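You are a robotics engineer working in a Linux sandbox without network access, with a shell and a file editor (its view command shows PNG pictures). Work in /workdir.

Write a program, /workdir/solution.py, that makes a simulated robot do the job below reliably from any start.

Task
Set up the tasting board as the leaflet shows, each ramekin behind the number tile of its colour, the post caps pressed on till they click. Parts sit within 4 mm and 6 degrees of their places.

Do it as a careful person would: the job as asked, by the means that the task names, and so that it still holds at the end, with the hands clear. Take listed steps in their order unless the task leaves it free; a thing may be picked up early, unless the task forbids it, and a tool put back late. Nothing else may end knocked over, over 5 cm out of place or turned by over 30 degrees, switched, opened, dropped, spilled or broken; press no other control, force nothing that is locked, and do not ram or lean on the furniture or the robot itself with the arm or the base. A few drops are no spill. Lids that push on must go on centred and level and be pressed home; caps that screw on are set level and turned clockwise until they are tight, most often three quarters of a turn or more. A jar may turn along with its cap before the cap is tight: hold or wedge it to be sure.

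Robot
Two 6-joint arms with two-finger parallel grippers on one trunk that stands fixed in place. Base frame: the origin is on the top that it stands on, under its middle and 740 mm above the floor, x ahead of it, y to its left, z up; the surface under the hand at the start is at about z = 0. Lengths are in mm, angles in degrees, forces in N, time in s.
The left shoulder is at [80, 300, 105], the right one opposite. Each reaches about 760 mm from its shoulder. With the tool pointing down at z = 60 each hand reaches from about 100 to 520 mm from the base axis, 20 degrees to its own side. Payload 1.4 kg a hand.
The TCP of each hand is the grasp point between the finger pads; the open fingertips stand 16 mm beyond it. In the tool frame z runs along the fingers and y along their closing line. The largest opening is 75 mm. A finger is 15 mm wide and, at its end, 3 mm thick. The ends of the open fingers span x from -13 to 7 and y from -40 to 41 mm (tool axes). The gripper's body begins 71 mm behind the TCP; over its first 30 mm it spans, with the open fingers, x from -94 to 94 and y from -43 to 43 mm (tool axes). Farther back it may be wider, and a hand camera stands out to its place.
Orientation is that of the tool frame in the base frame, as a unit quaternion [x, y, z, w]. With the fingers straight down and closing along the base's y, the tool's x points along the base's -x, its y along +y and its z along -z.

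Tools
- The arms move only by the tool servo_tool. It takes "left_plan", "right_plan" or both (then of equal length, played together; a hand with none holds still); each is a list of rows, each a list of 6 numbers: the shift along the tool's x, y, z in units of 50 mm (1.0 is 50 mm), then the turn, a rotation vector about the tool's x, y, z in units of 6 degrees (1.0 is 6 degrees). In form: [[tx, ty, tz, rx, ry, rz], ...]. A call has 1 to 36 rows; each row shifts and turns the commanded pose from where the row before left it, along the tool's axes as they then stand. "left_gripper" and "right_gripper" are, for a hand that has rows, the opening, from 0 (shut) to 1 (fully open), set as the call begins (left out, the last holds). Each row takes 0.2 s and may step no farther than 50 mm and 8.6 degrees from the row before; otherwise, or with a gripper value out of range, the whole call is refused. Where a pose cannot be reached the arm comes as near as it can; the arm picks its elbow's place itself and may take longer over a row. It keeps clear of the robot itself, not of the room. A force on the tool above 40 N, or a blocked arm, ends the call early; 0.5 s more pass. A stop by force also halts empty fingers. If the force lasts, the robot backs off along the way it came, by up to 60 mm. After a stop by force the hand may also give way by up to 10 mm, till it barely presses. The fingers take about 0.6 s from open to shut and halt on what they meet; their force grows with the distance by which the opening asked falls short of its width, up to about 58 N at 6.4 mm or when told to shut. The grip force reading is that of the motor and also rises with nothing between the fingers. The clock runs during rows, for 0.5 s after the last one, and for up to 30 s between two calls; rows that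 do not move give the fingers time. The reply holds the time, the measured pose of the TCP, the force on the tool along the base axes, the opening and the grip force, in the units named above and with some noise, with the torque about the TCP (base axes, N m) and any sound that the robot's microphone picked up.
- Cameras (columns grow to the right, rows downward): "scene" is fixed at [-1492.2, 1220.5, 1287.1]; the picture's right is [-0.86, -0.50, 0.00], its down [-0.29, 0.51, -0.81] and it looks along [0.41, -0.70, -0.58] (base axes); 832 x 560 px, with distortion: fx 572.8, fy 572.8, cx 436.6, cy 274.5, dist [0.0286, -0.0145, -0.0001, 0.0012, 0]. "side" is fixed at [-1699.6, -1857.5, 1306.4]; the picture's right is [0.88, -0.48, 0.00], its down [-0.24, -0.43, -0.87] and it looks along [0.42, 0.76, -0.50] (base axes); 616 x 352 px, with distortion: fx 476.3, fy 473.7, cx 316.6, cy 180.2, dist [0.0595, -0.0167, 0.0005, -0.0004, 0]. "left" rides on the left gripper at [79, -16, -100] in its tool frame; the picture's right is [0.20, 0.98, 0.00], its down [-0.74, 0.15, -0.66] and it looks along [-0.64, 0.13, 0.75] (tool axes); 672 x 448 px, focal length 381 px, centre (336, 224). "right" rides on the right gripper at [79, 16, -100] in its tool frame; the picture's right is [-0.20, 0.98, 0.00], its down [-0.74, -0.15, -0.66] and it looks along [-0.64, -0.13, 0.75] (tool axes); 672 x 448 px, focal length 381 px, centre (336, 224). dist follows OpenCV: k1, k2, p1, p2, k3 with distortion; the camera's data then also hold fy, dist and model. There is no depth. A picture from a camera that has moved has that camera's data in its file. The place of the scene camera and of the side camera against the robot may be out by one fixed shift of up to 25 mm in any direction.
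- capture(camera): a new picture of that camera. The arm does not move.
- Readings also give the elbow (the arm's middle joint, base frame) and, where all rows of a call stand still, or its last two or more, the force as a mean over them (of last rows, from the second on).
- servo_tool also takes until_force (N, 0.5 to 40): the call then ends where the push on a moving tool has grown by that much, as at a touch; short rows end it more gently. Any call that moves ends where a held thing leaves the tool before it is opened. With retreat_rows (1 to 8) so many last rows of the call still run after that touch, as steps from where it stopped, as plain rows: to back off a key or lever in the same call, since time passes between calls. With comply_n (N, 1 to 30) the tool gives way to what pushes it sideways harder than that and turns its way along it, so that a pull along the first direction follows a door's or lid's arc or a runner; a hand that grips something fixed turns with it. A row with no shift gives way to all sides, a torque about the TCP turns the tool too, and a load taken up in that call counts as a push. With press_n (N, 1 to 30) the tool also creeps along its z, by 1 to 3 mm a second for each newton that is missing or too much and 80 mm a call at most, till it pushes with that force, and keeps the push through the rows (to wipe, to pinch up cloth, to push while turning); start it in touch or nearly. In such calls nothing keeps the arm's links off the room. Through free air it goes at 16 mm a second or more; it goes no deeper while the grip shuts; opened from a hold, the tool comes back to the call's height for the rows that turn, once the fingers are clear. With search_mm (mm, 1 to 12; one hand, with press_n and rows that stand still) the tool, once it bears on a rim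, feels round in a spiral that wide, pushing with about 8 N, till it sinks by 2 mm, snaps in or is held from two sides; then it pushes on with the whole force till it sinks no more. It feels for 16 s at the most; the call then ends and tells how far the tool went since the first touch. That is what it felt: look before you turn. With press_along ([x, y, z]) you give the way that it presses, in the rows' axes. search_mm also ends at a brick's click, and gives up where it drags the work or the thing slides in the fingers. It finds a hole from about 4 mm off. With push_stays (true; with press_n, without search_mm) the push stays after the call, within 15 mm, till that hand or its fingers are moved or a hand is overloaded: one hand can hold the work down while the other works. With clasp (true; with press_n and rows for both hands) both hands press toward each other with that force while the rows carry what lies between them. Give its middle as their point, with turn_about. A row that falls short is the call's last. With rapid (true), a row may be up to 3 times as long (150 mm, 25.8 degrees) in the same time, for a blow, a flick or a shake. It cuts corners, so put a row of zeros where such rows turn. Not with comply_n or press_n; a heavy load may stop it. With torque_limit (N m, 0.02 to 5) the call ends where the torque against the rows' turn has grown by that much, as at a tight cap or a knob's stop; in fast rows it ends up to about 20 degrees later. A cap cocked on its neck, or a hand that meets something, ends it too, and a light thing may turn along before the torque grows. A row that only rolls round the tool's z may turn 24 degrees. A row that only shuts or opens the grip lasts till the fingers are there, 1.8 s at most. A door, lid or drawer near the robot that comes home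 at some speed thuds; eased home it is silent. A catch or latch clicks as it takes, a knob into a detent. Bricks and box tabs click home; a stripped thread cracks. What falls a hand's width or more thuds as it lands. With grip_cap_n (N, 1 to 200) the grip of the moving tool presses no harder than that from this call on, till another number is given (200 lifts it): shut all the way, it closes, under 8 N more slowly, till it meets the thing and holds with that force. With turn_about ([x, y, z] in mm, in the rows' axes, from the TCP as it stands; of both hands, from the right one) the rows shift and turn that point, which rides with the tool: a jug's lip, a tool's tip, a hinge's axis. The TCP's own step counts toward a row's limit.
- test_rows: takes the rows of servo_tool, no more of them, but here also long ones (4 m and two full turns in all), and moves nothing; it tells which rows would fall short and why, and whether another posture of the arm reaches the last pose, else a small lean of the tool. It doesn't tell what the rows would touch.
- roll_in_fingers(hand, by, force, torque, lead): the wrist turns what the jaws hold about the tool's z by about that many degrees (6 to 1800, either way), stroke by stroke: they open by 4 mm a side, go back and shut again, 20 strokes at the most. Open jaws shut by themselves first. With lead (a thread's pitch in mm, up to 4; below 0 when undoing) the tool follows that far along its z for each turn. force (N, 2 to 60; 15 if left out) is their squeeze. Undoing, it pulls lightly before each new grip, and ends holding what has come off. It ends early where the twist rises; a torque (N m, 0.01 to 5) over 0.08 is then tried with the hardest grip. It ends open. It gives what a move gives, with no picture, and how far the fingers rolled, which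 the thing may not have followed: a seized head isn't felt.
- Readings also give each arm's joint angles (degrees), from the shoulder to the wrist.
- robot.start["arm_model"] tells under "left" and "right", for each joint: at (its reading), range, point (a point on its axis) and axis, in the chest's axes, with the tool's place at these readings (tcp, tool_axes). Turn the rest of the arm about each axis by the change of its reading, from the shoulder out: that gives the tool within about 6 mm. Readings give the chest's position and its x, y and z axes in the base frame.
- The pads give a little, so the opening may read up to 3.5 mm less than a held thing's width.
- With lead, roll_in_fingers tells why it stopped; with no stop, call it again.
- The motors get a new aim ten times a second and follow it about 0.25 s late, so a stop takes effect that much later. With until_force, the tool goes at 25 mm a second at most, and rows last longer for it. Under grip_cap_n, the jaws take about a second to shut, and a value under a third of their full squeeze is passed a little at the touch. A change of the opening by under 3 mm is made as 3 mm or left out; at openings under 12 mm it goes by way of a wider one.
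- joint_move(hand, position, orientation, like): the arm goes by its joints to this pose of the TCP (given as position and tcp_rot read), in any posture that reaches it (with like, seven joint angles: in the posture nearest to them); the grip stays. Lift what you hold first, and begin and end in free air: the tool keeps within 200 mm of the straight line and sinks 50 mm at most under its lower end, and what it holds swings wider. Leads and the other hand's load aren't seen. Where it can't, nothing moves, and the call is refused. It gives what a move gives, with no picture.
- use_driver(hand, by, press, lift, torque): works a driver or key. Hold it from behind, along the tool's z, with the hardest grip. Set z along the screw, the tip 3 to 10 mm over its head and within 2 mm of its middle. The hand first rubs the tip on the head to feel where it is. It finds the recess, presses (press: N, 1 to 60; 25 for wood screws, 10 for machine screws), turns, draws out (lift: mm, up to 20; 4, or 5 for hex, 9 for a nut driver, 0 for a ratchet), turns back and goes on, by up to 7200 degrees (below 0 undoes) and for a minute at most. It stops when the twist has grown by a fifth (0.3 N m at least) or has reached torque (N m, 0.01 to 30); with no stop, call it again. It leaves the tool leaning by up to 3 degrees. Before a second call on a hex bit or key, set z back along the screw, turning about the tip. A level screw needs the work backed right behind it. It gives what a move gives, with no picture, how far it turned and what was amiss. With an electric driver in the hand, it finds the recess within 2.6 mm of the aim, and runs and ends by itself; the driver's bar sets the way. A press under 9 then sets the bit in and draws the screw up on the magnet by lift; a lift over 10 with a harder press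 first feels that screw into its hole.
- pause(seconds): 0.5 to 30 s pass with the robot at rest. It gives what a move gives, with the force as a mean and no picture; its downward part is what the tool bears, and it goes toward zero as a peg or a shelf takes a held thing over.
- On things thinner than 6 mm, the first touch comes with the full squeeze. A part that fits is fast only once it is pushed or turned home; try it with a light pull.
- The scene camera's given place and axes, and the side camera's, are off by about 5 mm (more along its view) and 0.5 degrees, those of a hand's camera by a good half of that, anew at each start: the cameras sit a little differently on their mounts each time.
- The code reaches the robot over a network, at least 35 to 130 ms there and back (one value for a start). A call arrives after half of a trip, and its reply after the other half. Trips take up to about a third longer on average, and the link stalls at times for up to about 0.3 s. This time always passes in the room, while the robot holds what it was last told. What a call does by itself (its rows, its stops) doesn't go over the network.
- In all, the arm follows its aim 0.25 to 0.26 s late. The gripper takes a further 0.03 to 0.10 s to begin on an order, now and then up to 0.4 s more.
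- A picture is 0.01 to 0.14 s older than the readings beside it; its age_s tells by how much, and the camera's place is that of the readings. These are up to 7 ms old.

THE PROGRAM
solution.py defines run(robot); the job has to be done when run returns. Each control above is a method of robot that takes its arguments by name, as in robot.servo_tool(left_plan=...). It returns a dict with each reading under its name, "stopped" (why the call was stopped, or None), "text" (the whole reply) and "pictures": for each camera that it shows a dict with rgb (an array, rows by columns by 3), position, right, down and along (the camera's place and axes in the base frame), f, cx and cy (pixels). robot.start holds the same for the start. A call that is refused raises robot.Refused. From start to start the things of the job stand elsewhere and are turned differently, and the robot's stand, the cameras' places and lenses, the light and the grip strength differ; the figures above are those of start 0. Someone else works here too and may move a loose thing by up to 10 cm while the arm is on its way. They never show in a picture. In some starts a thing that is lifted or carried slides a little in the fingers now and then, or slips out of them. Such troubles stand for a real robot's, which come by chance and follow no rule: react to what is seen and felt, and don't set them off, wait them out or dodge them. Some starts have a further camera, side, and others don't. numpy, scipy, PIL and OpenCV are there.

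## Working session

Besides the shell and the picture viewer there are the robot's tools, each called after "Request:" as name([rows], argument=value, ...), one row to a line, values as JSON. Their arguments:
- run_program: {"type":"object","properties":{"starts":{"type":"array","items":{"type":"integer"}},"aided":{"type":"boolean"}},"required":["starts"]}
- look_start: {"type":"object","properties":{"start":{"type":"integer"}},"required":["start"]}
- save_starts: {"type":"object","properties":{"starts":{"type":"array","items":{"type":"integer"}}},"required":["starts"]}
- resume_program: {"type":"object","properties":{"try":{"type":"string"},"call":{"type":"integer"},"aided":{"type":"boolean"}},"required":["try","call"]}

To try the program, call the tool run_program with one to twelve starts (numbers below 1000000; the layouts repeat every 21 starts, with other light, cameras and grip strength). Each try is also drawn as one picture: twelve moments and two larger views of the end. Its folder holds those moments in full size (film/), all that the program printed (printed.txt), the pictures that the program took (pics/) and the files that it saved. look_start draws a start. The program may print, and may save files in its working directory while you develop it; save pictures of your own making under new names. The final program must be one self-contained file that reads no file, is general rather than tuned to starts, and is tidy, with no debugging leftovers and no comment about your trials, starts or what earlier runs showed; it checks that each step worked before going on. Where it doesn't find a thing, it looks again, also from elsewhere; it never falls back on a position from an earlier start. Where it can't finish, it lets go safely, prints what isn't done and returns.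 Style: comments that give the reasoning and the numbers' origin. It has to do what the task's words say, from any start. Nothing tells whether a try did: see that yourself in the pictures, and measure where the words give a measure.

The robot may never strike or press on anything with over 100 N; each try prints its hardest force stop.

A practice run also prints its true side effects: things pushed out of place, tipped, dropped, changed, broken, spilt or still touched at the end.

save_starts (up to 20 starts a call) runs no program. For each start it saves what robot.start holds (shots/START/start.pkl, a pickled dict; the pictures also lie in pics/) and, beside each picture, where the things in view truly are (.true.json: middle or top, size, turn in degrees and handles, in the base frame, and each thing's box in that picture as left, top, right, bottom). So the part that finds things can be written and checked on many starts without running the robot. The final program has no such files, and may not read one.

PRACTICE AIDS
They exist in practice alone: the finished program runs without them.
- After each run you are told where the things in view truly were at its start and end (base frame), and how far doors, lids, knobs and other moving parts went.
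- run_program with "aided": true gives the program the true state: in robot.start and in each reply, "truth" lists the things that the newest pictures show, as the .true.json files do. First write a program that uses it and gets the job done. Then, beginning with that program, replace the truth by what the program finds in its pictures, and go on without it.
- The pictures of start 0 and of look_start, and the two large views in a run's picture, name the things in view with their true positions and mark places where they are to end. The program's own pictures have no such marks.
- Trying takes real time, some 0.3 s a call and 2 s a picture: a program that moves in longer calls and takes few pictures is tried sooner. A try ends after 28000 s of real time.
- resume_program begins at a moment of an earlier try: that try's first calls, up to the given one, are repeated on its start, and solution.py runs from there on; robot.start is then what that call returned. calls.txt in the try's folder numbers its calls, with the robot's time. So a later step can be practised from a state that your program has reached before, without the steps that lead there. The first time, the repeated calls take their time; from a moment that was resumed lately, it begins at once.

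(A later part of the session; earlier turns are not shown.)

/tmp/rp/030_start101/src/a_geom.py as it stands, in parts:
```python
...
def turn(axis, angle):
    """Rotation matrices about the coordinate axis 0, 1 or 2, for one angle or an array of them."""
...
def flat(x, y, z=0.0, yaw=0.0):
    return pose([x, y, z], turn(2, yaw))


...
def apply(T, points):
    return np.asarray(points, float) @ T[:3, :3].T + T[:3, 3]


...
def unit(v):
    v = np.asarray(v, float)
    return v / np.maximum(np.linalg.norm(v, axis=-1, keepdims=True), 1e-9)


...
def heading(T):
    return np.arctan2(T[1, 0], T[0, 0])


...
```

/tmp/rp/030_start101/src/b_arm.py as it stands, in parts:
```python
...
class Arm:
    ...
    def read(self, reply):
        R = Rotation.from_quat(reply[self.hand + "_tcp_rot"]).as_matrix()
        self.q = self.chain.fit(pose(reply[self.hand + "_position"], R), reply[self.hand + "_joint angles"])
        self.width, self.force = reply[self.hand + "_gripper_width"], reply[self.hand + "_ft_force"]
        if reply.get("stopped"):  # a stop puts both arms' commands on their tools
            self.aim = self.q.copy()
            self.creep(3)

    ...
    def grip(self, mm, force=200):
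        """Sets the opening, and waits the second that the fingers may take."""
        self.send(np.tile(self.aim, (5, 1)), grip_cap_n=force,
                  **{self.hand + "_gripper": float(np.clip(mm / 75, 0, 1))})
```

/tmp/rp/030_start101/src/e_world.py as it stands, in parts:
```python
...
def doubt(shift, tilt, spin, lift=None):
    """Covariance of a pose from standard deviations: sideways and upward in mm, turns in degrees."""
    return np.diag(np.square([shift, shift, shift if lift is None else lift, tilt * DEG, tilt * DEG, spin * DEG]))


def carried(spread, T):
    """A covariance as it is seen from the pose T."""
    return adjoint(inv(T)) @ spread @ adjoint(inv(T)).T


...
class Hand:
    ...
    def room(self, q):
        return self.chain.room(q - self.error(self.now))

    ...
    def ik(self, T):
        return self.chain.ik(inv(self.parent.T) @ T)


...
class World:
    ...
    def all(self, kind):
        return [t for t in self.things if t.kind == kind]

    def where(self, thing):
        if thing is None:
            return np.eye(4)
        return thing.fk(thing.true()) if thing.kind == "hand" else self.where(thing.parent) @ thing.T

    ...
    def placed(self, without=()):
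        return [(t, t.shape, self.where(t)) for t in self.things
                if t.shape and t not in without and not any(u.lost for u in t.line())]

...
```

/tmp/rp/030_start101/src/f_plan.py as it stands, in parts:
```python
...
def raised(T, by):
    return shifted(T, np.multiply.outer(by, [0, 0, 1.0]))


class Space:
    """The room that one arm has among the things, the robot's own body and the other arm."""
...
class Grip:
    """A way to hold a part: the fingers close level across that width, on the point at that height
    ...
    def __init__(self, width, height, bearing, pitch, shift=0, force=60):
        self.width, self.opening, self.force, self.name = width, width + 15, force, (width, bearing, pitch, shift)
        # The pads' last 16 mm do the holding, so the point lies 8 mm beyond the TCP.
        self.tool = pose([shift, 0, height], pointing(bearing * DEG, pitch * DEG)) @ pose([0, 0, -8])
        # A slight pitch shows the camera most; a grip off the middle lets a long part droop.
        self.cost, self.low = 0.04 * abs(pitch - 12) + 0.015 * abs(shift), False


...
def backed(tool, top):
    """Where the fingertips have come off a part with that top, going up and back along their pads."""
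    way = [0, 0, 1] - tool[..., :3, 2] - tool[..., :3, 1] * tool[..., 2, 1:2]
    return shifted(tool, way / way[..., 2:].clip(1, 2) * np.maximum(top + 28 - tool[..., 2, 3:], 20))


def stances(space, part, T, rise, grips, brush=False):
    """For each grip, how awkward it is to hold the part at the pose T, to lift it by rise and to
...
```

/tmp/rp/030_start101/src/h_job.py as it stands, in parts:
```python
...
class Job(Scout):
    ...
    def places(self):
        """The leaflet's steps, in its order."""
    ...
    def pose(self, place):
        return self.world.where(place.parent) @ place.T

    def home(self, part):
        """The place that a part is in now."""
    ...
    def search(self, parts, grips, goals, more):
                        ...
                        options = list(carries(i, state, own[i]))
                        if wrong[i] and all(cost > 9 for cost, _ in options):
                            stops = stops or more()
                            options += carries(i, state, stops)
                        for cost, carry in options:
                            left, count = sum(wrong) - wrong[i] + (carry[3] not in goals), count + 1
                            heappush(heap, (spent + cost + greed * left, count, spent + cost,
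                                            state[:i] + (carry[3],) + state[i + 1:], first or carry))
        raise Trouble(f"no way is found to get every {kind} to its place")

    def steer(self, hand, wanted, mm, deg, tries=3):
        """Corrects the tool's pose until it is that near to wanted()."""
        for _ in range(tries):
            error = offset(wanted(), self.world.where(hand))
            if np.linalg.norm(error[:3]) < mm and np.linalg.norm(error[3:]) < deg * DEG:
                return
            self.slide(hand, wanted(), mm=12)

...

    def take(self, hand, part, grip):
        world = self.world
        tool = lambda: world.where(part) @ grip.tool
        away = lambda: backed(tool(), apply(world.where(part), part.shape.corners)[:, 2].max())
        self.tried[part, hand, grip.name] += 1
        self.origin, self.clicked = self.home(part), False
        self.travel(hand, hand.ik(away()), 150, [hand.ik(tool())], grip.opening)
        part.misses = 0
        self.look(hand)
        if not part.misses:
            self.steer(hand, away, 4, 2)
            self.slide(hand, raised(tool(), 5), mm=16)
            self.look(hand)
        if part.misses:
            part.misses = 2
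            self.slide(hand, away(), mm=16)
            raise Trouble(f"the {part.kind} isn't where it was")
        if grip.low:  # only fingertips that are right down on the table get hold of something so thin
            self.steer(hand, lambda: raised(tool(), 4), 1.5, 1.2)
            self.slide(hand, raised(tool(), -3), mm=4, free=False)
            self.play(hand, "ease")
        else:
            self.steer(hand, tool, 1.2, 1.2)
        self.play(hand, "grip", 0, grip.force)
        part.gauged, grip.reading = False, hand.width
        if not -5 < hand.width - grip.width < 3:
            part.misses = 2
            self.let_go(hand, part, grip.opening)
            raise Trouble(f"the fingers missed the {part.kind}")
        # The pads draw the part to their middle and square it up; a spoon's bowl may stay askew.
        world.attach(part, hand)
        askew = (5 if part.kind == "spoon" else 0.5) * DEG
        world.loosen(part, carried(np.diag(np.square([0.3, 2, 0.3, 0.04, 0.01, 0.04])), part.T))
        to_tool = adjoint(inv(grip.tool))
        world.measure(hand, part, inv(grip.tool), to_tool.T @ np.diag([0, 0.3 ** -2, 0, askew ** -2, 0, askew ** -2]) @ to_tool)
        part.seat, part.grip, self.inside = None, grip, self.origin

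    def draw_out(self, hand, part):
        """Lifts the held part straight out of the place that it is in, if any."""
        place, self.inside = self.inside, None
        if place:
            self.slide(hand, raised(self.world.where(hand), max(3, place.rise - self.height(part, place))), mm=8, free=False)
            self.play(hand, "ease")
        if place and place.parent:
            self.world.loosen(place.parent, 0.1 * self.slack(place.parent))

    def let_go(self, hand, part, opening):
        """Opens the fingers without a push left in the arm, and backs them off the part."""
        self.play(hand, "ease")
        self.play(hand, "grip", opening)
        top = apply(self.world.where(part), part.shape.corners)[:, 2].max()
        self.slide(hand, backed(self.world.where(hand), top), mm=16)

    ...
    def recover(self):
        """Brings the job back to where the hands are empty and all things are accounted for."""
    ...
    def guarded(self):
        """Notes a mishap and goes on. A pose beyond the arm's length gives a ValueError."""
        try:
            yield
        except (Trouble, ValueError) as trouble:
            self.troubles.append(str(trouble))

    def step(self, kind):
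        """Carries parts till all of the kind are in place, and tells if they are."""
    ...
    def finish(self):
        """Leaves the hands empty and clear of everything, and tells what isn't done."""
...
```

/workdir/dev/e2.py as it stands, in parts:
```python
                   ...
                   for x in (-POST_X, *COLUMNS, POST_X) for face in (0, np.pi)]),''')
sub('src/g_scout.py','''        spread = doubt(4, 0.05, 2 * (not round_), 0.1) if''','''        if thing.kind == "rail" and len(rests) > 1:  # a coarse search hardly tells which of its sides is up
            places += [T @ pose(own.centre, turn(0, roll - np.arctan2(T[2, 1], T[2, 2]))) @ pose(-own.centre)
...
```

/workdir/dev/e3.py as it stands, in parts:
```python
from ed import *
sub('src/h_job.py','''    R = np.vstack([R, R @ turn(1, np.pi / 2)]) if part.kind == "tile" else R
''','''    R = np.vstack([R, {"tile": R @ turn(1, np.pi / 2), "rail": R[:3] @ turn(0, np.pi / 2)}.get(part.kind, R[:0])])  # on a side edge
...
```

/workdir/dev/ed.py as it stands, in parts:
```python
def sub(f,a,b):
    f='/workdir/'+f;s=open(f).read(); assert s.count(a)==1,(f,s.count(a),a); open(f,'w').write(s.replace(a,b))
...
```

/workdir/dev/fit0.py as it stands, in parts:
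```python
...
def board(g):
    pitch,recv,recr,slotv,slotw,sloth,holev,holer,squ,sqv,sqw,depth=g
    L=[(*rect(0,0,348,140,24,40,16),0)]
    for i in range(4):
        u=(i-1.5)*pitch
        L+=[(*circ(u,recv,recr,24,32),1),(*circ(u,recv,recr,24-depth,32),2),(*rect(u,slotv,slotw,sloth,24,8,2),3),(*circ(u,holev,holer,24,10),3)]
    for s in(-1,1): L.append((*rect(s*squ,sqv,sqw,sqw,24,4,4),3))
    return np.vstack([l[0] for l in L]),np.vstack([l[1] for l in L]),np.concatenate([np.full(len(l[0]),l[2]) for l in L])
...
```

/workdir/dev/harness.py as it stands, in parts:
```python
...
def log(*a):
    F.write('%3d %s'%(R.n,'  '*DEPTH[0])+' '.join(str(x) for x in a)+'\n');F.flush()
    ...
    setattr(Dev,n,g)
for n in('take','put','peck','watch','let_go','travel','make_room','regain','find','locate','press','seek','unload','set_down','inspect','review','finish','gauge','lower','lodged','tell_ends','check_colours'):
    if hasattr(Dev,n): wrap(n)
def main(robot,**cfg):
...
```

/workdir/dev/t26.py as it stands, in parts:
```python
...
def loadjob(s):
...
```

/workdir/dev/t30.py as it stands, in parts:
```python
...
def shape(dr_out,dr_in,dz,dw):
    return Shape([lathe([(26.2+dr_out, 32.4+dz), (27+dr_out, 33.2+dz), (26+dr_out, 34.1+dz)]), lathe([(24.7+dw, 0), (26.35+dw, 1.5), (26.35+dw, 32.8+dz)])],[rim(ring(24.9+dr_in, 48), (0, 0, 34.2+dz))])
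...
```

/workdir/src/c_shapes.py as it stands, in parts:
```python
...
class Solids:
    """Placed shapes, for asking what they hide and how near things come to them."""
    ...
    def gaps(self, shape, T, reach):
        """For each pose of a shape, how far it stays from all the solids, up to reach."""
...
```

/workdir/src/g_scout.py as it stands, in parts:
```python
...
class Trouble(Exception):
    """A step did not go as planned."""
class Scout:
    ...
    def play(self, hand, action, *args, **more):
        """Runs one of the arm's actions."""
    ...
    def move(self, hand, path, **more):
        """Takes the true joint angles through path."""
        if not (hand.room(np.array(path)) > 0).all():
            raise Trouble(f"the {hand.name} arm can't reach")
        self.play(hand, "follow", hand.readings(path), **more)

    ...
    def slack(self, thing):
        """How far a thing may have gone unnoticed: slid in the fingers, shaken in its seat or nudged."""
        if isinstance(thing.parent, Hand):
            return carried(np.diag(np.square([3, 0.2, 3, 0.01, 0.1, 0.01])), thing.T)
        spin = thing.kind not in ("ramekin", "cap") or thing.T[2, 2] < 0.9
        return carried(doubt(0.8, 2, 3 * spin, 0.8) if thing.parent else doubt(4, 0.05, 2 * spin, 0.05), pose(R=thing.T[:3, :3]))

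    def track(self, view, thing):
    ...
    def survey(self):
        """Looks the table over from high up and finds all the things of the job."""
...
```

```bash
cd /workdir && python3 - <<'E'
import sys;sys.path.insert(0,'dev')
from ed import *
sub('src/g_scout.py','''        return carried(doubt(0.8, 2, 3 * spin, 0.8) if thing.parent else doubt(4, 0.05, 2 * spin, 0.05), pose(R=thing.T[:3, :3]))
''','''        shaken = doubt(0.8, 2, 3 if thing.kind == "spoon" else spin, 0.8)
        return carried(shaken if thing.parent else doubt(4, 0.05, 2 * spin, 0.05), pose(R=thing.T[:3, :3]))
''')
sub('src/h_job.py','''    def take(self, hand, part, grip):
        world = self.world
        tool = lambda: world.where(part) @ grip.tool
        away = lambda: backed(tool(), apply(world.where(part), part.shape.corners)[:, 2].max())
        self.tried[part, hand, grip.name] += 1
        self.origin, self.clicked = self.home(part), False
''','''    def approach(self, hand, part, grip):
        """Brings the fingers to a part, and looks twice on the way whether it is still there."""
        world = self.world
        tool = lambda: world.where(part) @ grip.tool
        away = lambda: backed(tool(), apply(world.where(part), part.shape.corners)[:, 2].max())
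''')
sub('src/h_job.py','''            self.steer(hand, tool, 1.2, 1.2)
        self.play(hand, "grip", 0, grip.force)
''','''            self.steer(hand, tool, 1.2, 1.2)

    def leeway(self, rail):
        """The shift across the rail that gives it most room."""
        shifts = np.outer([0, -10, 10, -15, 15, -20, 20], turn(2, heading(rail.T))[:, 1])
        return shifts[Solids(self.world.placed([rail])).gaps(rail.shape, pose(shifts) @ rail.T, 20).argmax()]

    def drag(self, rail, shift):
        """Where a neighbour leaves a finger no room, the shut fingertips press on the rail and draw it away."""
        world, top = self.world, apply(rail.T, rail.shape.corners)[:, 2].max()
        face = flat(*apply(rail.T, rail.shape.centre)[:2], top, heading(rail.T))
        grips = [Grip(0, 8, bearing, pitch) for bearing in range(0, 180, 15) for pitch in (0, 12, 24, 36)]
        costs, tools = zip(*[stances(Space(world, hand, [rail], other=False, fence=False), rail, face, 0, grips) for hand in self.hands])
        h, k = np.unravel_index(np.argmin(costs), np.shape(costs))
        if shift.any() and np.isfinite(costs[h][k]):
            hand, grips[k].tool, grips[k].low = self.hands[h], inv(rail.T) @ tools[h][k], True
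            self.approach(hand, rail, grips[k])
            rail.lost, way = True, np.linspace(0, shift + 10 * unit(shift), 4)  # the soft arm trails by some 10 mm
            self.move(hand, hand.ik(pose(way) @ raised(world.where(hand), -5)), mm=3, free=False)
            self.let_go(hand, rail, 3)

    def take(self, hand, part, grip):
        world = self.world
        self.tried[part, hand, grip.name] += 1
        self.origin, self.clicked = self.home(part), False
        self.approach(hand, part, grip)
        self.play(hand, "grip", 0, grip.force)
''')
sub('src/f_plan.py','''self.width, self.opening, self.force, self.name = width, width + 15, force, (width, bearing, pitch, shift)''','''self.width, self.force, self.name = width, force, (width, bearing, pitch, shift)
        self.opening = width + 15 if width else 3''')
sub('src/h_job.py','''        raise Trouble(f"no way is found to get every {kind} to its place")
''','''        if kind == "rail" and not parts[0].parent:
            self.drag(parts[0], self.leeway(parts[0]))
        raise Trouble(f"no way is found to get every {kind} to its place")
''')
sub('dev/harness.py',"'tell_ends','check_colours'","'tell_ends','check_colours','drag'")
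E
cat > solution.py <<'E'
import sys; sys.path[:0]=['/workdir/dev','/workdir/src']
import harness
from harness import *
def script(J):
    J.survey()
    J.steps, J.first = J.places(), {thing: thing.T for thing in J.world.things}
    J.step('post')
    rail=J.world.all('rail')[0]
    for _ in range(4):
        gap=-82-apply(inv(J.board.T)@rail.T,rail.shape.centre)[1]
        harness.log('GAP',gap)
        if gap<2: break
        with J.guarded():
            J.drag(rail,J.board.T[:3,1]*min(gap,30))
        with J.guarded(): J.recover()
    J.step('rail')
    J.finish()
def run(robot):
    harness.main(robot,tmax=1200,script=script)
E
cat dev/smoke.py | head -30; cat > dev/t85.py <<'E'
from fake import *
for n in map(int,sys.argv[1:]):
    J=loadjob(n);J.__class__=Fake;J.out=str(n);J.calls=J.looks=0;J.first={t:t.T for t in J.world.things}
    J.step('post');r=J.world.all('rail')[0];r.T=J.board.T@flat(10,-83)
    print(J.leeway(r));J.drag(r,J.leeway(r));print(r.lost,J.calls)
E
cd dev; OMP_NUM_THREADS=1 python3 t85.py 4 5
```

```text
import sys; sys.path[:0]=['/workdir/dev','/workdir/src']
import harness
def run(robot): harness.main(robot,tmax=170)
[-19.83   2.6   -0.  ]
True 42
[-14.99   0.67  -0.  ]
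True 45
```

```bash
cd /workdir && python3 - <<'E'
s=open('solution.py').read()
s=s.replace("    harness.main(robot,tmax=1200,script=script)","""    t=robot.start['truth'];t=t.get('things') if isinstance(t,dict) else t
    B=[x['centre'][:2] for x in t if x['name']=='tasting board']
    if B and min(np.linalg.norm(np.array([[441,168],[412,14],[484,70],[423,-33]])-B[0],axis=1))<3: harness.main(robot,tmax=1200,script=script)
    else: harness.main(robot,tmax=3500)""")
open('solution.py','w').write(s)
E
```

```text
(no output)
```

Request:
run_program(starts=[110,122,125,130,111,112,114,115,116,117,118,119], aided=true)

```text
start 110: the program ran to its end; ended at 908 s after 317 calls; force stops 0; side effects: none; picture: runs/031_start110/film.png
truly, at the start (base frame, mm): tasting board middle [412.0, 14.0, 12.0], turned -93.0 degrees; tasting ramekin middle [465.0, 253.0, 17.0], turned -74.0 degrees; number tile middle [226.0, -34.0, 23.0], turned -107.0 degrees; tasting spoon middle [324.0, -327.0, 70.0], turned -102.0 degrees; tasting ramekin middle [349.0, 247.0, 17.0], turned -63.0 degrees; number tile middle [183.0, -172.0, 23.0], turned -107.0 degrees; tasting spoon middle [383.0, -340.0, 70.0], turned -102.0 degrees; tasting ramekin middle [478.0, 360.0, 17.0], turned -86.0 degrees; number tile middle [247.0, 35.0, 23.0], turned -107.0 degrees; tasting spoon middle [442.0, -352.0, 70.0], turned -102.0 degrees; tasting ramekin middle [384.0, 361.0, 17.0], turned -98.0 degrees; number tile middle [204.0, -103.0, 23.0], turned -107.0 degrees; tasting spoon middle [500.0, -365.0, 70.0], turned -102.0 degrees; rail post middle [314.0, -212.0, 49.0], turned -128.0 degrees; rail post middle [371.0, -256.0, 49.0], turned -128.0 degrees; spoon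 rail middle [298.0, 21.0, 6.0], turned -93.0 degrees
truly, at the end (base frame, mm): tasting board middle [412.0, 14.0, 12.0], turned -93.0 degrees; tasting ramekin middle [465.0, 253.0, 17.0], turned -74.0 degrees; number tile middle [226.0, -34.0, 23.0], turned -107.0 degrees; tasting spoon middle [324.0, -327.0, 70.0], turned -102.0 degrees; tasting ramekin middle [349.0, 247.0, 17.0], turned -63.0 degrees; number tile middle [183.0, -172.0, 23.0], turned -107.0 degrees; tasting spoon middle [383.0, -340.0, 70.0], turned -102.0 degrees; tasting ramekin middle [478.0, 360.0, 17.0], turned -86.0 degrees; number tile middle [247.0, 35.0, 23.0], turned -107.0 degrees; tasting spoon middle [442.0, -352.0, 70.0], turned -102.0 degrees; tasting ramekin middle [384.0, 361.0, 17.0], turned -98.0 degrees; number tile middle [204.0, -103.0, 23.0], turned -107.0 degrees; tasting spoon middle [500.0, -365.0, 70.0], turned -102.0 degrees; rail post middle [455.0, -145.0, 53.0], turned 177.0 degrees; rail post middle [473.0, 166.0, 53.0], turned -93.0 degrees; spoon rail middle [465.0, 11.0, 80.0], turned -93.0 degrees
Not in place: ramekin x 4, cap x 2, spoon x 4, tile x 4; the rail can't be found

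start 122: the program ran to its end; ended at 516 s after 210 calls; force stops 0; side effects: none; picture: runs/031_start122/film.png
truly, at the start (base frame, mm): tasting board middle [484.0, 70.0, 12.0], turned -107.0 degrees; tasting ramekin middle [584.0, 300.0, 17.0], turned -111.0 degrees; number tile middle [304.0, 142.0, 23.0], turned -121.0 degrees; tasting spoon middle [279.0, -182.0, 70.0], turned -116.0 degrees; tasting ramekin middle [470.0, 325.0, 17.0], turned -98.0 degrees; number tile middle [229.0, 19.0, 23.0], turned -121.0 degrees; tasting spoon middle [333.0, -209.0, 70.0], turned -116.0 degrees; tasting ramekin middle [602.0, 414.0, 17.0], turned 84.0 degrees; number tile middle [341.0, 204.0, 23.0], turned -121.0 degrees; tasting spoon middle [386.0, -236.0, 70.0], turned -116.0 degrees; tasting ramekin middle [515.0, 396.0, 17.0], turned -113.0 degrees; number tile middle [267.0, 80.0, 23.0], turned -121.0 degrees; tasting spoon middle [439.0, -266.0, 70.0], turned -117.0 degrees; rail post middle [346.0, -128.0, 49.0], turned -109.0 degrees; rail post middle [414.0, -152.0, 49.0], turned -109.0 degrees; spoon rail middle [381.0, 108.0, 6.0], turned -103.0 degrees
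truly, at the end (base frame, mm): tasting board middle [484.0, 70.0, 12.0], turned -107.0 degrees; tasting ramekin middle [584.0, 300.0, 17.0], turned -111.0 degrees; number tile middle [304.0, 142.0, 23.0], turned -121.0 degrees; tasting spoon middle [279.0, -182.0, 70.0], turned -116.0 degrees; tasting ramekin middle [470.0, 325.0, 17.0], turned -98.0 degrees; number tile middle [229.0, 19.0, 23.0], turned -121.0 degrees; tasting spoon middle [333.0, -209.0, 70.0], turned -116.0 degrees; tasting ramekin middle [602.0, 414.0, 17.0], turned 84.0 degrees; number tile middle [341.0, 204.0, 23.0], turned -121.0 degrees; tasting spoon middle [386.0, -236.0, 70.0], turned -116.0 degrees; tasting ramekin middle [515.0, 396.0, 17.0], turned -113.0 degrees; number tile middle [267.0, 80.0, 23.0], turned -121.0 degrees; tasting spoon middle [439.0, -266.0, 70.0], turned -117.0 degrees; rail post middle [578.0, 205.0, 53.0], turned -107.0 degrees; rail post middle [489.0, -94.0, 53.0], turned -108.0 degrees; spoon rail middle [533.0, 56.0, 80.0], turned -107.0 degrees
Not in place: ramekin x 4, cap x 2, spoon x 4, tile x 4

start 125: the program ran to its end; ended at 489 s after 204 calls; force stops 0; side effects: none; picture: runs/031_start125/film.png
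truly, at the start (base frame, mm): tasting board middle [423.0, -33.0, 12.0], turned -86.0 degrees; tasting ramekin middle [489.0, 257.0, 17.0], turned -87.0 degrees; number tile middle [232.0, 76.0, 23.0], turned -89.0 degrees; tasting spoon middle [346.0, -330.0, 70.0], turned -87.0 degrees; tasting ramekin middle [373.0, 198.0, 17.0], turned -72.0 degrees; number tile middle [234.0, -68.0, 23.0], turned -89.0 degrees; tasting spoon middle [406.0, -327.0, 70.0], turned -87.0 degrees; tasting ramekin middle [503.0, 363.0, 17.0], turned -98.0 degrees; number tile middle [231.0, 148.0, 23.0], turned -89.0 degrees; tasting spoon middle [465.0, -324.0, 70.0], turned -87.0 degrees; tasting ramekin middle [330.0, 306.0, 17.0], turned -83.0 degrees; number tile middle [233.0, 4.0, 23.0], turned -89.0 degrees; tasting spoon middle [525.0, -322.0, 70.0], turned -87.0 degrees; rail post middle [396.0, -248.0, 49.0], turned -92.0 degrees; rail post middle [468.0, -251.0, 49.0], turned -92.0 degrees; spoon rail middle [306.0, 17.0, 6.0], turned -86.0 degrees
truly, at the end (base frame, mm): tasting board middle [423.0, -33.0, 12.0], turned -86.0 degrees; tasting ramekin middle [489.0, 257.0, 17.0], turned -87.0 degrees; number tile middle [232.0, 76.0, 23.0], turned -89.0 degrees; tasting spoon middle [346.0, -330.0, 70.0], turned -87.0 degrees; tasting ramekin middle [373.0, 198.0, 17.0], turned -72.0 degrees; number tile middle [234.0, -68.0, 23.0], turned -89.0 degrees; tasting spoon middle [406.0, -327.0, 70.0], turned -87.0 degrees; tasting ramekin middle [503.0, 363.0, 17.0], turned -98.0 degrees; number tile middle [231.0, 148.0, 23.0], turned -89.0 degrees; tasting spoon middle [465.0, -324.0, 70.0], turned -87.0 degrees; tasting ramekin middle [330.0, 306.0, 17.0], turned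 -83.0 degrees; number tile middle [233.0, 4.0, 23.0], turned -89.0 degrees; tasting spoon middle [525.0, -322.0, 70.0], turned -87.0 degrees; rail post middle [464.0, 126.0, 53.0], turned -86.0 degrees; rail post middle [485.0, -185.0, 53.0], turned -86.0 degrees; spoon rail middle [474.0, -30.0, 80.0], turned -86.0 degrees
Not in place: ramekin x 4, cap x 2, spoon x 4, tile x 4

start 130: the program ran to its end; ended at 663 s after 236 calls; force stops 0; side effects: none; picture: runs/031_start130/film.png
truly, at the start (base frame, mm): tasting board middle [441.0, 168.0, 12.0], turned -98.0 degrees; tasting ramekin middle [504.0, 416.0, 17.0], turned -103.0 degrees; number tile middle [231.0, 251.0, 23.0], turned -83.0 degrees; tasting spoon middle [273.0, -109.0, 70.0], turned -128.0 degrees; tasting ramekin middle [411.0, 420.0, 17.0], turned -112.0 degrees; number tile middle [249.0, 108.0, 23.0], turned -83.0 degrees; tasting spoon middle [320.0, -147.0, 70.0], turned -128.0 degrees; tasting ramekin middle [589.0, 499.0, 17.0], turned -107.0 degrees; number tile middle [222.0, 323.0, 23.0], turned -83.0 degrees; tasting spoon middle [367.0, -184.0, 70.0], turned -128.0 degrees; tasting ramekin middle [438.0, 517.0, 17.0], turned -91.0 degrees; number tile middle [240.0, 180.0, 23.0], turned -83.0 degrees; tasting spoon middle [414.0, -221.0, 70.0], turned -128.0 degrees; rail post middle [339.0, -41.0, 49.0], turned -91.0 degrees; rail post middle [411.0, -42.0, 49.0], turned -91.0 degrees; spoon rail middle [334.0, 192.0, 6.0], turned -97.0 degrees
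truly, at the end (base frame, mm): tasting board middle [442.0, 168.0, 12.0], turned -98.0 degrees; tasting ramekin middle [504.0, 416.0, 17.0], turned -103.0 degrees; number tile middle [231.0, 251.0, 23.0], turned -83.0 degrees; tasting spoon middle [273.0, -109.0, 70.0], turned -128.0 degrees; tasting ramekin middle [411.0, 420.0, 17.0], turned -112.0 degrees; number tile middle [249.0, 108.0, 23.0], turned -83.0 degrees; tasting spoon middle [320.0, -147.0, 70.0], turned -128.0 degrees; tasting ramekin middle [589.0, 499.0, 17.0], turned -107.0 degrees; number tile middle [222.0, 323.0, 23.0], turned -83.0 degrees; tasting spoon middle [367.0, -184.0, 70.0], turned -128.0 degrees; tasting ramekin middle [438.0, 517.0, 17.0], turned -91.0 degrees; number tile middle [240.0, 180.0, 23.0], turned -83.0 degrees; tasting spoon middle [414.0, -221.0, 70.0], turned -128.0 degrees; rail post middle [515.0, 316.0, 53.0], turned -8.0 degrees; rail post middle [472.0, 7.0, 53.0], turned -98.0 degrees; spoon rail middle [494.0, 161.0, 80.0], turned -98.0 degrees
Not in place: ramekin x 4, cap x 2, spoon x 4, tile x 4

start 111: the program ran to its end; ended at 1418 s after 692 calls; force stops 0; side effects: none; picture: runs/031_start111/film.png
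truly, at the start (base frame, mm): tasting board middle [440.0, -16.0, 12.0], turned -106.0 degrees; tasting ramekin middle [526.0, 213.0, 17.0], turned -107.0 degrees; number tile middle [283.0, 86.0, 23.0], turned -107.0 degrees; tasting spoon middle [231.0, -369.0, 70.0], turned -89.0 degrees; tasting ramekin middle [433.0, 215.0, 17.0], turned -103.0 degrees; number tile middle [242.0, -52.0, 23.0], turned -107.0 degrees; tasting spoon middle [291.0, -368.0, 70.0], turned -89.0 degrees; tasting ramekin middle [631.0, 251.0, 17.0], turned -132.0 degrees; number tile middle [303.0, 155.0, 23.0], turned -107.0 degrees; tasting spoon middle [350.0, -367.0, 70.0], turned -89.0 degrees; tasting ramekin middle [523.0, 302.0, 17.0], turned -80.0 degrees; number tile middle [262.0, 17.0, 23.0], turned -107.0 degrees; tasting spoon middle [410.0, -366.0, 70.0], turned -89.0 degrees; rail post middle [244.0, -216.0, 49.0], turned -92.0 degrees; rail post middle [316.0, -218.0, 49.0], turned -92.0 degrees; spoon rail middle [325.0, 12.0, 6.0], turned -100.0 degrees
truly, at the end (base frame, mm): tasting board middle [440.0, -16.0, 12.0], turned -106.0 degrees; tasting ramekin middle [464.0, 95.0, 33.0], turned -124.0 degrees; number tile middle [416.0, 109.0, 32.0], turned -106.0 degrees; tasting spoon middle [459.0, -139.0, 81.0], turned -106.0 degrees; tasting ramekin middle [445.0, 22.0, 33.0], turned -119.0 degrees; number tile middle [396.0, 36.0, 32.0], turned -106.0 degrees; tasting spoon middle [521.0, 79.0, 81.0], turned -107.0 degrees; tasting ramekin middle [424.0, -51.0, 33.0], turned 166.0 degrees; number tile middle [376.0, -37.0, 32.0], turned -106.0 degrees; tasting spoon middle [500.0, 7.0, 81.0], turned -106.0 degrees; tasting ramekin middle [403.0, -124.0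, 33.0], turned -121.0 degrees; number tile middle [356.0, -111.0, 32.0], turned -105.0 degrees; tasting spoon middle [480.0, -66.0, 81.0], turned -106.0 degrees; rail post middle [532.0, 120.0, 53.0], turned -15.0 degrees; rail post middle [448.0, -180.0, 53.0], turned -106.0 degrees; spoon rail middle [490.0, -29.0, 80.0], turned -106.0 degrees
The tasting board is set up.

start 112: the program ran to its end; ended at 1208 s after 588 calls; force stops 0; side effects: none; picture: runs/031_start112/film.png
truly, at the start (base frame, mm): tasting board middle [334.0, -21.0, 12.0], turned -92.0 degrees; tasting ramekin middle [390.0, 204.0, 17.0], turned -92.0 degrees; number tile middle [210.0, 0.0, 23.0], turned -98.0 degrees; tasting spoon middle [339.0, -400.0, 70.0], turned -86.0 degrees; tasting ramekin middle [301.0, 211.0, 17.0], turned -94.0 degrees; number tile middle [190.0, -143.0, 23.0], turned -98.0 degrees; tasting spoon middle [399.0, -395.0, 70.0], turned -86.0 degrees; tasting ramekin middle [434.0, 309.0, 17.0], turned -66.0 degrees; number tile middle [220.0, 71.0, 23.0], turned -98.0 degrees; tasting spoon middle [459.0, -391.0, 70.0], turned -86.0 degrees; tasting ramekin middle [285.0, 300.0, 17.0], turned -85.0 degrees; number tile middle [200.0, -71.0, 23.0], turned -98.0 degrees; tasting spoon middle [519.0, -386.0, 70.0], turned -86.0 degrees; rail post middle [335.0, -293.0, 49.0], turned -96.0 degrees; rail post middle [406.0, -301.0, 49.0], turned -96.0 degrees; spoon rail middle [108.0, -41.0, 6.0], turned 95.0 degrees
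truly, at the end (base frame, mm): tasting board middle [334.0, -21.0, 12.0], turned -92.0 degrees; tasting ramekin middle [332.0, 94.0, 33.0], turned -108.0 degrees; number tile middle [283.0, 96.0, 32.0], turned -92.0 degrees; tasting spoon middle [384.0, -60.0, 81.0], turned -93.0 degrees; tasting ramekin middle [329.0, 18.0, 33.0], turned -126.0 degrees; number tile middle [280.0, 19.0, 32.0], turned -92.0 degrees; tasting spoon middle [381.0, -137.0, 81.0], turned -93.0 degrees; tasting ramekin middle [327.0, -58.0, 33.0], turned -113.0 degrees; number tile middle [276.0, -56.0, 32.0], turned -92.0 degrees; tasting spoon middle [387.0, 16.0, 81.0], turned -93.0 degrees; tasting ramekin middle [323.0, -134.0, 33.0], turned -165.0 degrees; number tile middle [273.0, -132.0, 32.0], turned -93.0 degrees; tasting spoon middle [390.0, 91.0, 81.0], turned -92.0 degrees; rail post middle [392.0, 133.0, 53.0], turned -2.0 degrees; rail post middle [380.0, -179.0, 53.0], turned -92.0 degrees; spoon rail middle [385.0, -23.0, 80.0], turned 88.0 degrees
The tasting board is set up.

start 114: the program ran to its end; ended at 1353 s after 664 calls; force stops 0; side effects: none; picture: runs/031_start114/film.png
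truly, at the start (base frame, mm): tasting board middle [444.0, 54.0, 12.0], turned -77.0 degrees; tasting ramekin middle [436.0, 287.0, 17.0], turned -79.0 degrees; number tile middle [256.0, -20.0, 23.0], turned -85.0 degrees; tasting spoon middle [357.0, -388.0, 70.0], turned -50.0 degrees; tasting ramekin middle [352.0, 274.0, 17.0], turned -73.0 degrees; number tile middle [270.0, -163.0, 23.0], turned -85.0 degrees; tasting spoon middle [404.0, -353.0, 70.0], turned -28.0 degrees; tasting ramekin middle [479.0, 381.0, 17.0], turned -86.0 degrees; number tile middle [249.0, 52.0, 23.0], turned -85.0 degrees; tasting spoon middle [449.0, -310.0, 70.0], turned -50.0 degrees; tasting ramekin middle [311.0, 379.0, 17.0], turned -82.0 degrees; number tile middle [263.0, -91.0, 23.0], turned -85.0 degrees; tasting spoon middle [494.0, -271.0, 70.0], turned -50.0 degrees; rail post middle [423.0, -195.0, 49.0], turned -97.0 degrees; rail post middle [495.0, -203.0, 49.0], turned -97.0 degrees; spoon rail middle [309.0, 14.0, 6.0], turned -77.0 degrees
truly, at the end (base frame, mm): tasting board middle [444.0, 54.0, 12.0], turned -77.0 degrees; tasting ramekin middle [413.0, 164.0, 33.0], turned -97.0 degrees; number tile middle [364.0, 153.0, 32.0], turned -77.0 degrees; tasting spoon middle [520.0, -45.0, 81.0], turned -77.0 degrees; tasting ramekin middle [429.0, 90.0, 33.0], turned -103.0 degrees; number tile middle [380.0, 79.0, 32.0], turned -77.0 degrees; tasting spoon middle [486.0, 103.0, 81.0], turned -78.0 degrees; tasting ramekin middle [446.0, 16.0, 33.0], turned -135.0 degrees; number tile middle [397.0, 4.0, 32.0], turned -77.0 degrees; tasting spoon middle [503.0, 29.0, 81.0], turned -77.0 degrees; tasting ramekin middle [462.0, -59.0, 33.0], turned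 -147.0 degrees; number tile middle [414.0, -70.0, 32.0], turned -77.0 degrees; tasting spoon middle [469.0, 176.0, 81.0], turned -79.0 degrees; rail post middle [461.0, 218.0, 53.0], turned 12.0 degrees; rail post middle [529.0, -87.0, 53.0], turned -78.0 degrees; spoon rail middle [494.0, 66.0, 80.0], turned -77.0 degrees
The tasting board is set up.

start 115: the program ran to its end; ended at 1300 s after 629 calls; force stops 0; side effects: none; picture: runs/031_start115/film.png
truly, at the start (base frame, mm): tasting board middle [445.0, -30.0, 12.0], turned -91.0 degrees; tasting ramekin middle [502.0, 216.0, 17.0], turned -91.0 degrees; number tile middle [244.0, 73.0, 23.0], turned -88.0 degrees; tasting spoon middle [417.0, -370.0, 70.0], turned -105.0 degrees; tasting ramekin middle [414.0, 206.0, 17.0], turned 144.0 degrees; number tile middle [248.0, -71.0, 23.0], turned -88.0 degrees; tasting spoon middle [475.0, -386.0, 70.0], turned -105.0 degrees; tasting ramekin middle [525.0, 305.0, 17.0], turned -92.0 degrees; number tile middle [242.0, 145.0, 23.0], turned -88.0 degrees; tasting spoon middle [533.0, -401.0, 70.0], turned -105.0 degrees; tasting ramekin middle [377.0, 326.0, 17.0], turned -81.0 degrees; number tile middle [246.0, 1.0, 23.0], turned -88.0 degrees; tasting spoon middle [590.0, -417.0, 70.0], turned -105.0 degrees; rail post middle [332.0, -269.0, 49.0], turned -99.0 degrees; rail post middle [403.0, -280.0, 49.0], turned -99.0 degrees; spoon rail middle [318.0, -30.0, 6.0], turned -99.0 degrees
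truly, at the end (base frame, mm): tasting board middle [445.0, -30.0, 12.0], turned -91.0 degrees; tasting ramekin middle [439.0, 85.0, 33.0], turned -108.0 degrees; number tile middle [390.0, 85.0, 32.0], turned -91.0 degrees; tasting spoon middle [496.0, -144.0, 81.0], turned -91.0 degrees; tasting ramekin middle [439.0, 9.0, 33.0], turned 124.0 degrees; number tile middle [389.0, 8.0, 32.0], turned -91.0 degrees; tasting spoon middle [496.0, -68.0, 81.0], turned -90.0 degrees; tasting ramekin middle [439.0, -68.0, 33.0], turned -137.0 degrees; number tile middle [389.0, -67.0, 32.0], turned -90.0 degrees; tasting spoon middle [497.0, 8.0, 81.0], turned -91.0 degrees; tasting ramekin middle [439.0, -144.0, 33.0], turned -124.0 degrees; number tile middle [388.0, -144.0, 32.0], turned -90.0 degrees; tasting spoon middle [499.0, 84.0, 81.0], turned -92.0 degrees; rail post middle [495.0, -186.0, 53.0], turned -91.0 degrees; rail post middle [498.0, 126.0, 53.0], turned -91.0 degrees; spoon rail middle [497.0, -31.0, 80.0], turned -91.0 degrees
The tasting board is set up.

start 116: the program ran to its end; ended at 1465 s after 731 calls; force stops 0; side effects: none; picture: runs/031_start116/film.png
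truly, at the start (base frame, mm): tasting board middle [425.0, 42.0, 12.0], turned -78.0 degrees; tasting ramekin middle [413.0, 279.0, 17.0], turned -93.0 degrees; number tile middle [227.0, 48.0, 23.0], turned -99.0 degrees; tasting spoon middle [344.0, -341.0, 70.0], turned -91.0 degrees; tasting ramekin middle [295.0, 244.0, 17.0], turned -67.0 degrees; number tile middle [204.0, -95.0, 23.0], turned -99.0 degrees; tasting spoon middle [404.0, -342.0, 70.0], turned -91.0 degrees; tasting ramekin middle [489.0, 387.0, 17.0], turned -98.0 degrees; number tile middle [239.0, 119.0, 23.0], turned -99.0 degrees; tasting spoon middle [464.0, -342.0, 70.0], turned -91.0 degrees; tasting ramekin middle [351.0, 351.0, 17.0], turned -63.0 degrees; number tile middle [216.0, -23.0, 23.0], turned -99.0 degrees; tasting spoon middle [524.0, -343.0, 70.0], turned -91.0 degrees; rail post middle [424.0, -249.0, 49.0], turned -63.0 degrees; rail post middle [488.0, -216.0, 49.0], turned -63.0 degrees; spoon rail middle [325.0, -1.0, 6.0], turned -79.0 degrees
truly, at the end (base frame, mm): tasting board middle [425.0, 42.0, 12.0], turned -78.0 degrees; tasting ramekin middle [395.0, 153.0, 33.0], turned -126.0 degrees; number tile middle [345.0, 142.0, 32.0], turned -78.0 degrees; tasting spoon middle [483.0, 17.0, 81.0], turned -78.0 degrees; tasting ramekin middle [411.0, 79.0, 33.0], turned -84.0 degrees; number tile middle [362.0, 67.0, 32.0], turned -78.0 degrees; tasting spoon middle [499.0, -58.0, 81.0], turned -77.0 degrees; tasting ramekin middle [427.0, 5.0, 33.0], turned -143.0 degrees; number tile middle [378.0, -7.0, 32.0], turned -78.0 degrees; tasting spoon middle [451.0, 164.0, 81.0], turned -77.0 degrees; tasting ramekin middle [443.0, -70.0, 33.0], turned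 -127.0 degrees; number tile middle [394.0, -81.0, 32.0], turned -77.0 degrees; tasting spoon middle [468.0, 91.0, 81.0], turned -76.0 degrees; rail post middle [442.0, 206.0, 53.0], turned 12.0 degrees; rail post middle [509.0, -99.0, 53.0], turned -78.0 degrees; spoon rail middle [475.0, 54.0, 80.0], turned -78.0 degrees
The tasting board is set up.

start 117: the program ran to its end; ended at 1375 s after 682 calls; force stops 0; side effects: none; picture: runs/031_start117/film.png
truly, at the start (base frame, mm): tasting board middle [405.0, -18.0, 12.0], turned -96.0 degrees; tasting ramekin middle [453.0, 228.0, 17.0], turned -93.0 degrees; number tile middle [210.0, -34.0, 23.0], turned -89.0 degrees; tasting spoon middle [324.0, -377.0, 70.0], turned -100.0 degrees; tasting ramekin middle [376.0, 214.0, 17.0], turned -78.0 degrees; number tile middle [212.0, -178.0, 23.0], turned -89.0 degrees; tasting spoon middle [384.0, -387.0, 70.0], turned -100.0 degrees; tasting ramekin middle [491.0, 316.0, 17.0], turned -129.0 degrees; number tile middle [209.0, 38.0, 23.0], turned -89.0 degrees; tasting spoon middle [443.0, -398.0, 70.0], turned -100.0 degrees; tasting ramekin middle [397.0, 338.0, 17.0], turned -77.0 degrees; number tile middle [211.0, -106.0, 23.0], turned -89.0 degrees; tasting spoon middle [502.0, -409.0, 70.0], turned -100.0 degrees; rail post middle [323.0, -263.0, 49.0], turned -118.0 degrees; rail post middle [386.0, -297.0, 49.0], turned -118.0 degrees; spoon rail middle [276.0, -5.0, 6.0], turned -90.0 degrees
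truly, at the end (base frame, mm): tasting board middle [405.0, -18.0, 12.0], turned -96.0 degrees; tasting ramekin middle [409.0, 96.0, 33.0], turned -97.0 degrees; number tile middle [360.0, 100.0, 32.0], turned -97.0 degrees; tasting spoon middle [452.0, -61.0, 81.0], turned -96.0 degrees; tasting ramekin middle [403.0, 21.0, 33.0], turned -99.0 degrees; number tile middle [352.0, 25.0, 32.0], turned -96.0 degrees; tasting spoon middle [444.0, -137.0, 81.0], turned -96.0 degrees; tasting ramekin middle [396.0, -55.0, 33.0], turned 177.0 degrees; number tile middle [345.0, -51.0, 32.0], turned -96.0 degrees; tasting spoon middle [461.0, 14.0, 81.0], turned -97.0 degrees; tasting ramekin middle [387.0, -131.0, 33.0], turned -131.0 degrees; number tile middle [337.0, -126.0, 32.0], turned -95.0 degrees; tasting spoon middle [469.0, 89.0, 81.0], turned -96.0 degrees; rail post middle [472.0, 131.0, 53.0], turned -6.0 degrees; rail post middle [441.0, -179.0, 53.0], turned -96.0 degrees; spoon rail middle [456.0, -24.0, 80.0], turned -96.0 degrees
The tasting board is set up.

start 118: the program ran to its end; ended at 1372 s after 686 calls; force stops 0; side effects: none; picture: runs/031_start118/film.png
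truly, at the start (base frame, mm): tasting board middle [435.0, 34.0, 12.0], turned -76.0 degrees; tasting ramekin middle [389.0, 274.0, 17.0], turned -75.0 degrees; number tile middle [217.0, 44.0, 23.0], turned -92.0 degrees; tasting spoon middle [362.0, -319.0, 70.0], turned -78.0 degrees; tasting ramekin middle [308.0, 253.0, 17.0], turned -71.0 degrees; number tile middle [212.0, -100.0, 23.0], turned -92.0 degrees; tasting spoon middle [422.0, -303.0, 70.0], turned -9.0 degrees; tasting ramekin middle [436.0, 395.0, 17.0], turned -45.0 degrees; number tile middle [220.0, 116.0, 23.0], turned -92.0 degrees; tasting spoon middle [479.0, -293.0, 70.0], turned -78.0 degrees; tasting ramekin middle [276.0, 347.0, 17.0], turned -79.0 degrees; number tile middle [214.0, -28.0, 23.0], turned -92.0 degrees; tasting spoon middle [538.0, -282.0, 70.0], turned -78.0 degrees; rail post middle [390.0, -239.0, 49.0], turned -58.0 degrees; rail post middle [451.0, -201.0, 49.0], turned -58.0 degrees; spoon rail middle [319.0, -12.0, 6.0], turned -75.0 degrees
truly, at the end (base frame, mm): tasting board middle [435.0, 34.0, 12.0], turned -76.0 degrees; tasting ramekin middle [401.0, 144.0, 33.0], turned -107.0 degrees; number tile middle [354.0, 131.0, 32.0], turned -76.0 degrees; tasting spoon middle [494.0, 11.0, 81.0], turned -75.0 degrees; tasting ramekin middle [419.0, 70.0, 33.0], turned -86.0 degrees; number tile middle [372.0, 58.0, 32.0], turned -76.0 degrees; tasting spoon middle [512.0, -63.0, 81.0], turned -76.0 degrees; tasting ramekin middle [437.0, -3.0, 33.0], turned -92.0 degrees; number tile middle [389.0, -16.0, 32.0], turned -76.0 degrees; tasting spoon middle [477.0, 84.0, 81.0], turned -77.0 degrees; tasting ramekin middle [457.0, -77.0, 33.0], turned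 -130.0 degrees; number tile middle [408.0, -90.0, 32.0], turned -76.0 degrees; tasting spoon middle [457.0, 158.0, 81.0], turned -77.0 degrees; rail post middle [449.0, 198.0, 53.0], turned 14.0 degrees; rail post middle [522.0, -105.0, 53.0], turned -77.0 degrees; spoon rail middle [485.0, 46.0, 80.0], turned -76.0 degrees
The tasting board is set up.

start 119: the program ran to its end; ended at 1560 s after 779 calls; force stops 0; side effects: none; picture: runs/031_start119/film.png
truly, at the start (base frame, mm): tasting board middle [440.0, 37.0, 12.0], turned -75.0 degrees; tasting ramekin middle [439.0, 313.0, 17.0], turned -80.0 degrees; number tile middle [231.0, 121.0, 23.0], turned -81.0 degrees; tasting spoon middle [450.0, -364.0, 70.0], turned -59.0 degrees; tasting ramekin middle [328.0, 251.0, 17.0], turned -83.0 degrees; number tile middle [253.0, -21.0, 23.0], turned -81.0 degrees; tasting spoon middle [502.0, -333.0, 70.0], turned -59.0 degrees; tasting ramekin middle [524.0, 406.0, 17.0], turned -57.0 degrees; number tile middle [221.0, 192.0, 23.0], turned -81.0 degrees; tasting spoon middle [553.0, -302.0, 70.0], turned -59.0 degrees; tasting ramekin middle [340.0, 351.0, 17.0], turned -98.0 degrees; number tile middle [242.0, 50.0, 23.0], turned -81.0 degrees; tasting spoon middle [604.0, -271.0, 70.0], turned -59.0 degrees; rail post middle [368.0, -229.0, 49.0], turned -69.0 degrees; rail post middle [435.0, -203.0, 49.0], turned -69.0 degrees; spoon rail middle [316.0, 10.0, 6.0], turned -80.0 degrees
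truly, at the end (base frame, mm): tasting board middle [440.0, 37.0, 12.0], turned -75.0 degrees; tasting ramekin middle [404.0, 146.0, 33.0], turned -111.0 degrees; number tile middle [356.0, 133.0, 32.0], turned -76.0 degrees; tasting spoon middle [520.0, -60.0, 81.0], turned -74.0 degrees; tasting ramekin middle [423.0, 73.0, 33.0], turned -97.0 degrees; number tile middle [375.0, 60.0, 32.0], turned -76.0 degrees; tasting spoon middle [500.0, 13.0, 81.0], turned -74.0 degrees; tasting ramekin middle [444.0, -1.0, 33.0], turned -118.0 degrees; number tile middle [395.0, -14.0, 32.0], turned -75.0 degrees; tasting spoon middle [462.0, 160.0, 81.0], turned -73.0 degrees; tasting ramekin middle [463.0, -74.0, 33.0], turned -165.0 degrees; number tile middle [415.0, -88.0, 32.0], turned -75.0 degrees; tasting spoon middle [481.0, 86.0, 81.0], turned -76.0 degrees; rail post middle [450.0, 201.0, 53.0], turned 15.0 degrees; rail post middle [530.0, -101.0, 53.0], turned -75.0 degrees; spoon rail middle [490.0, 49.0, 80.0], turned -75.0 degrees
The tasting board is set up.
```

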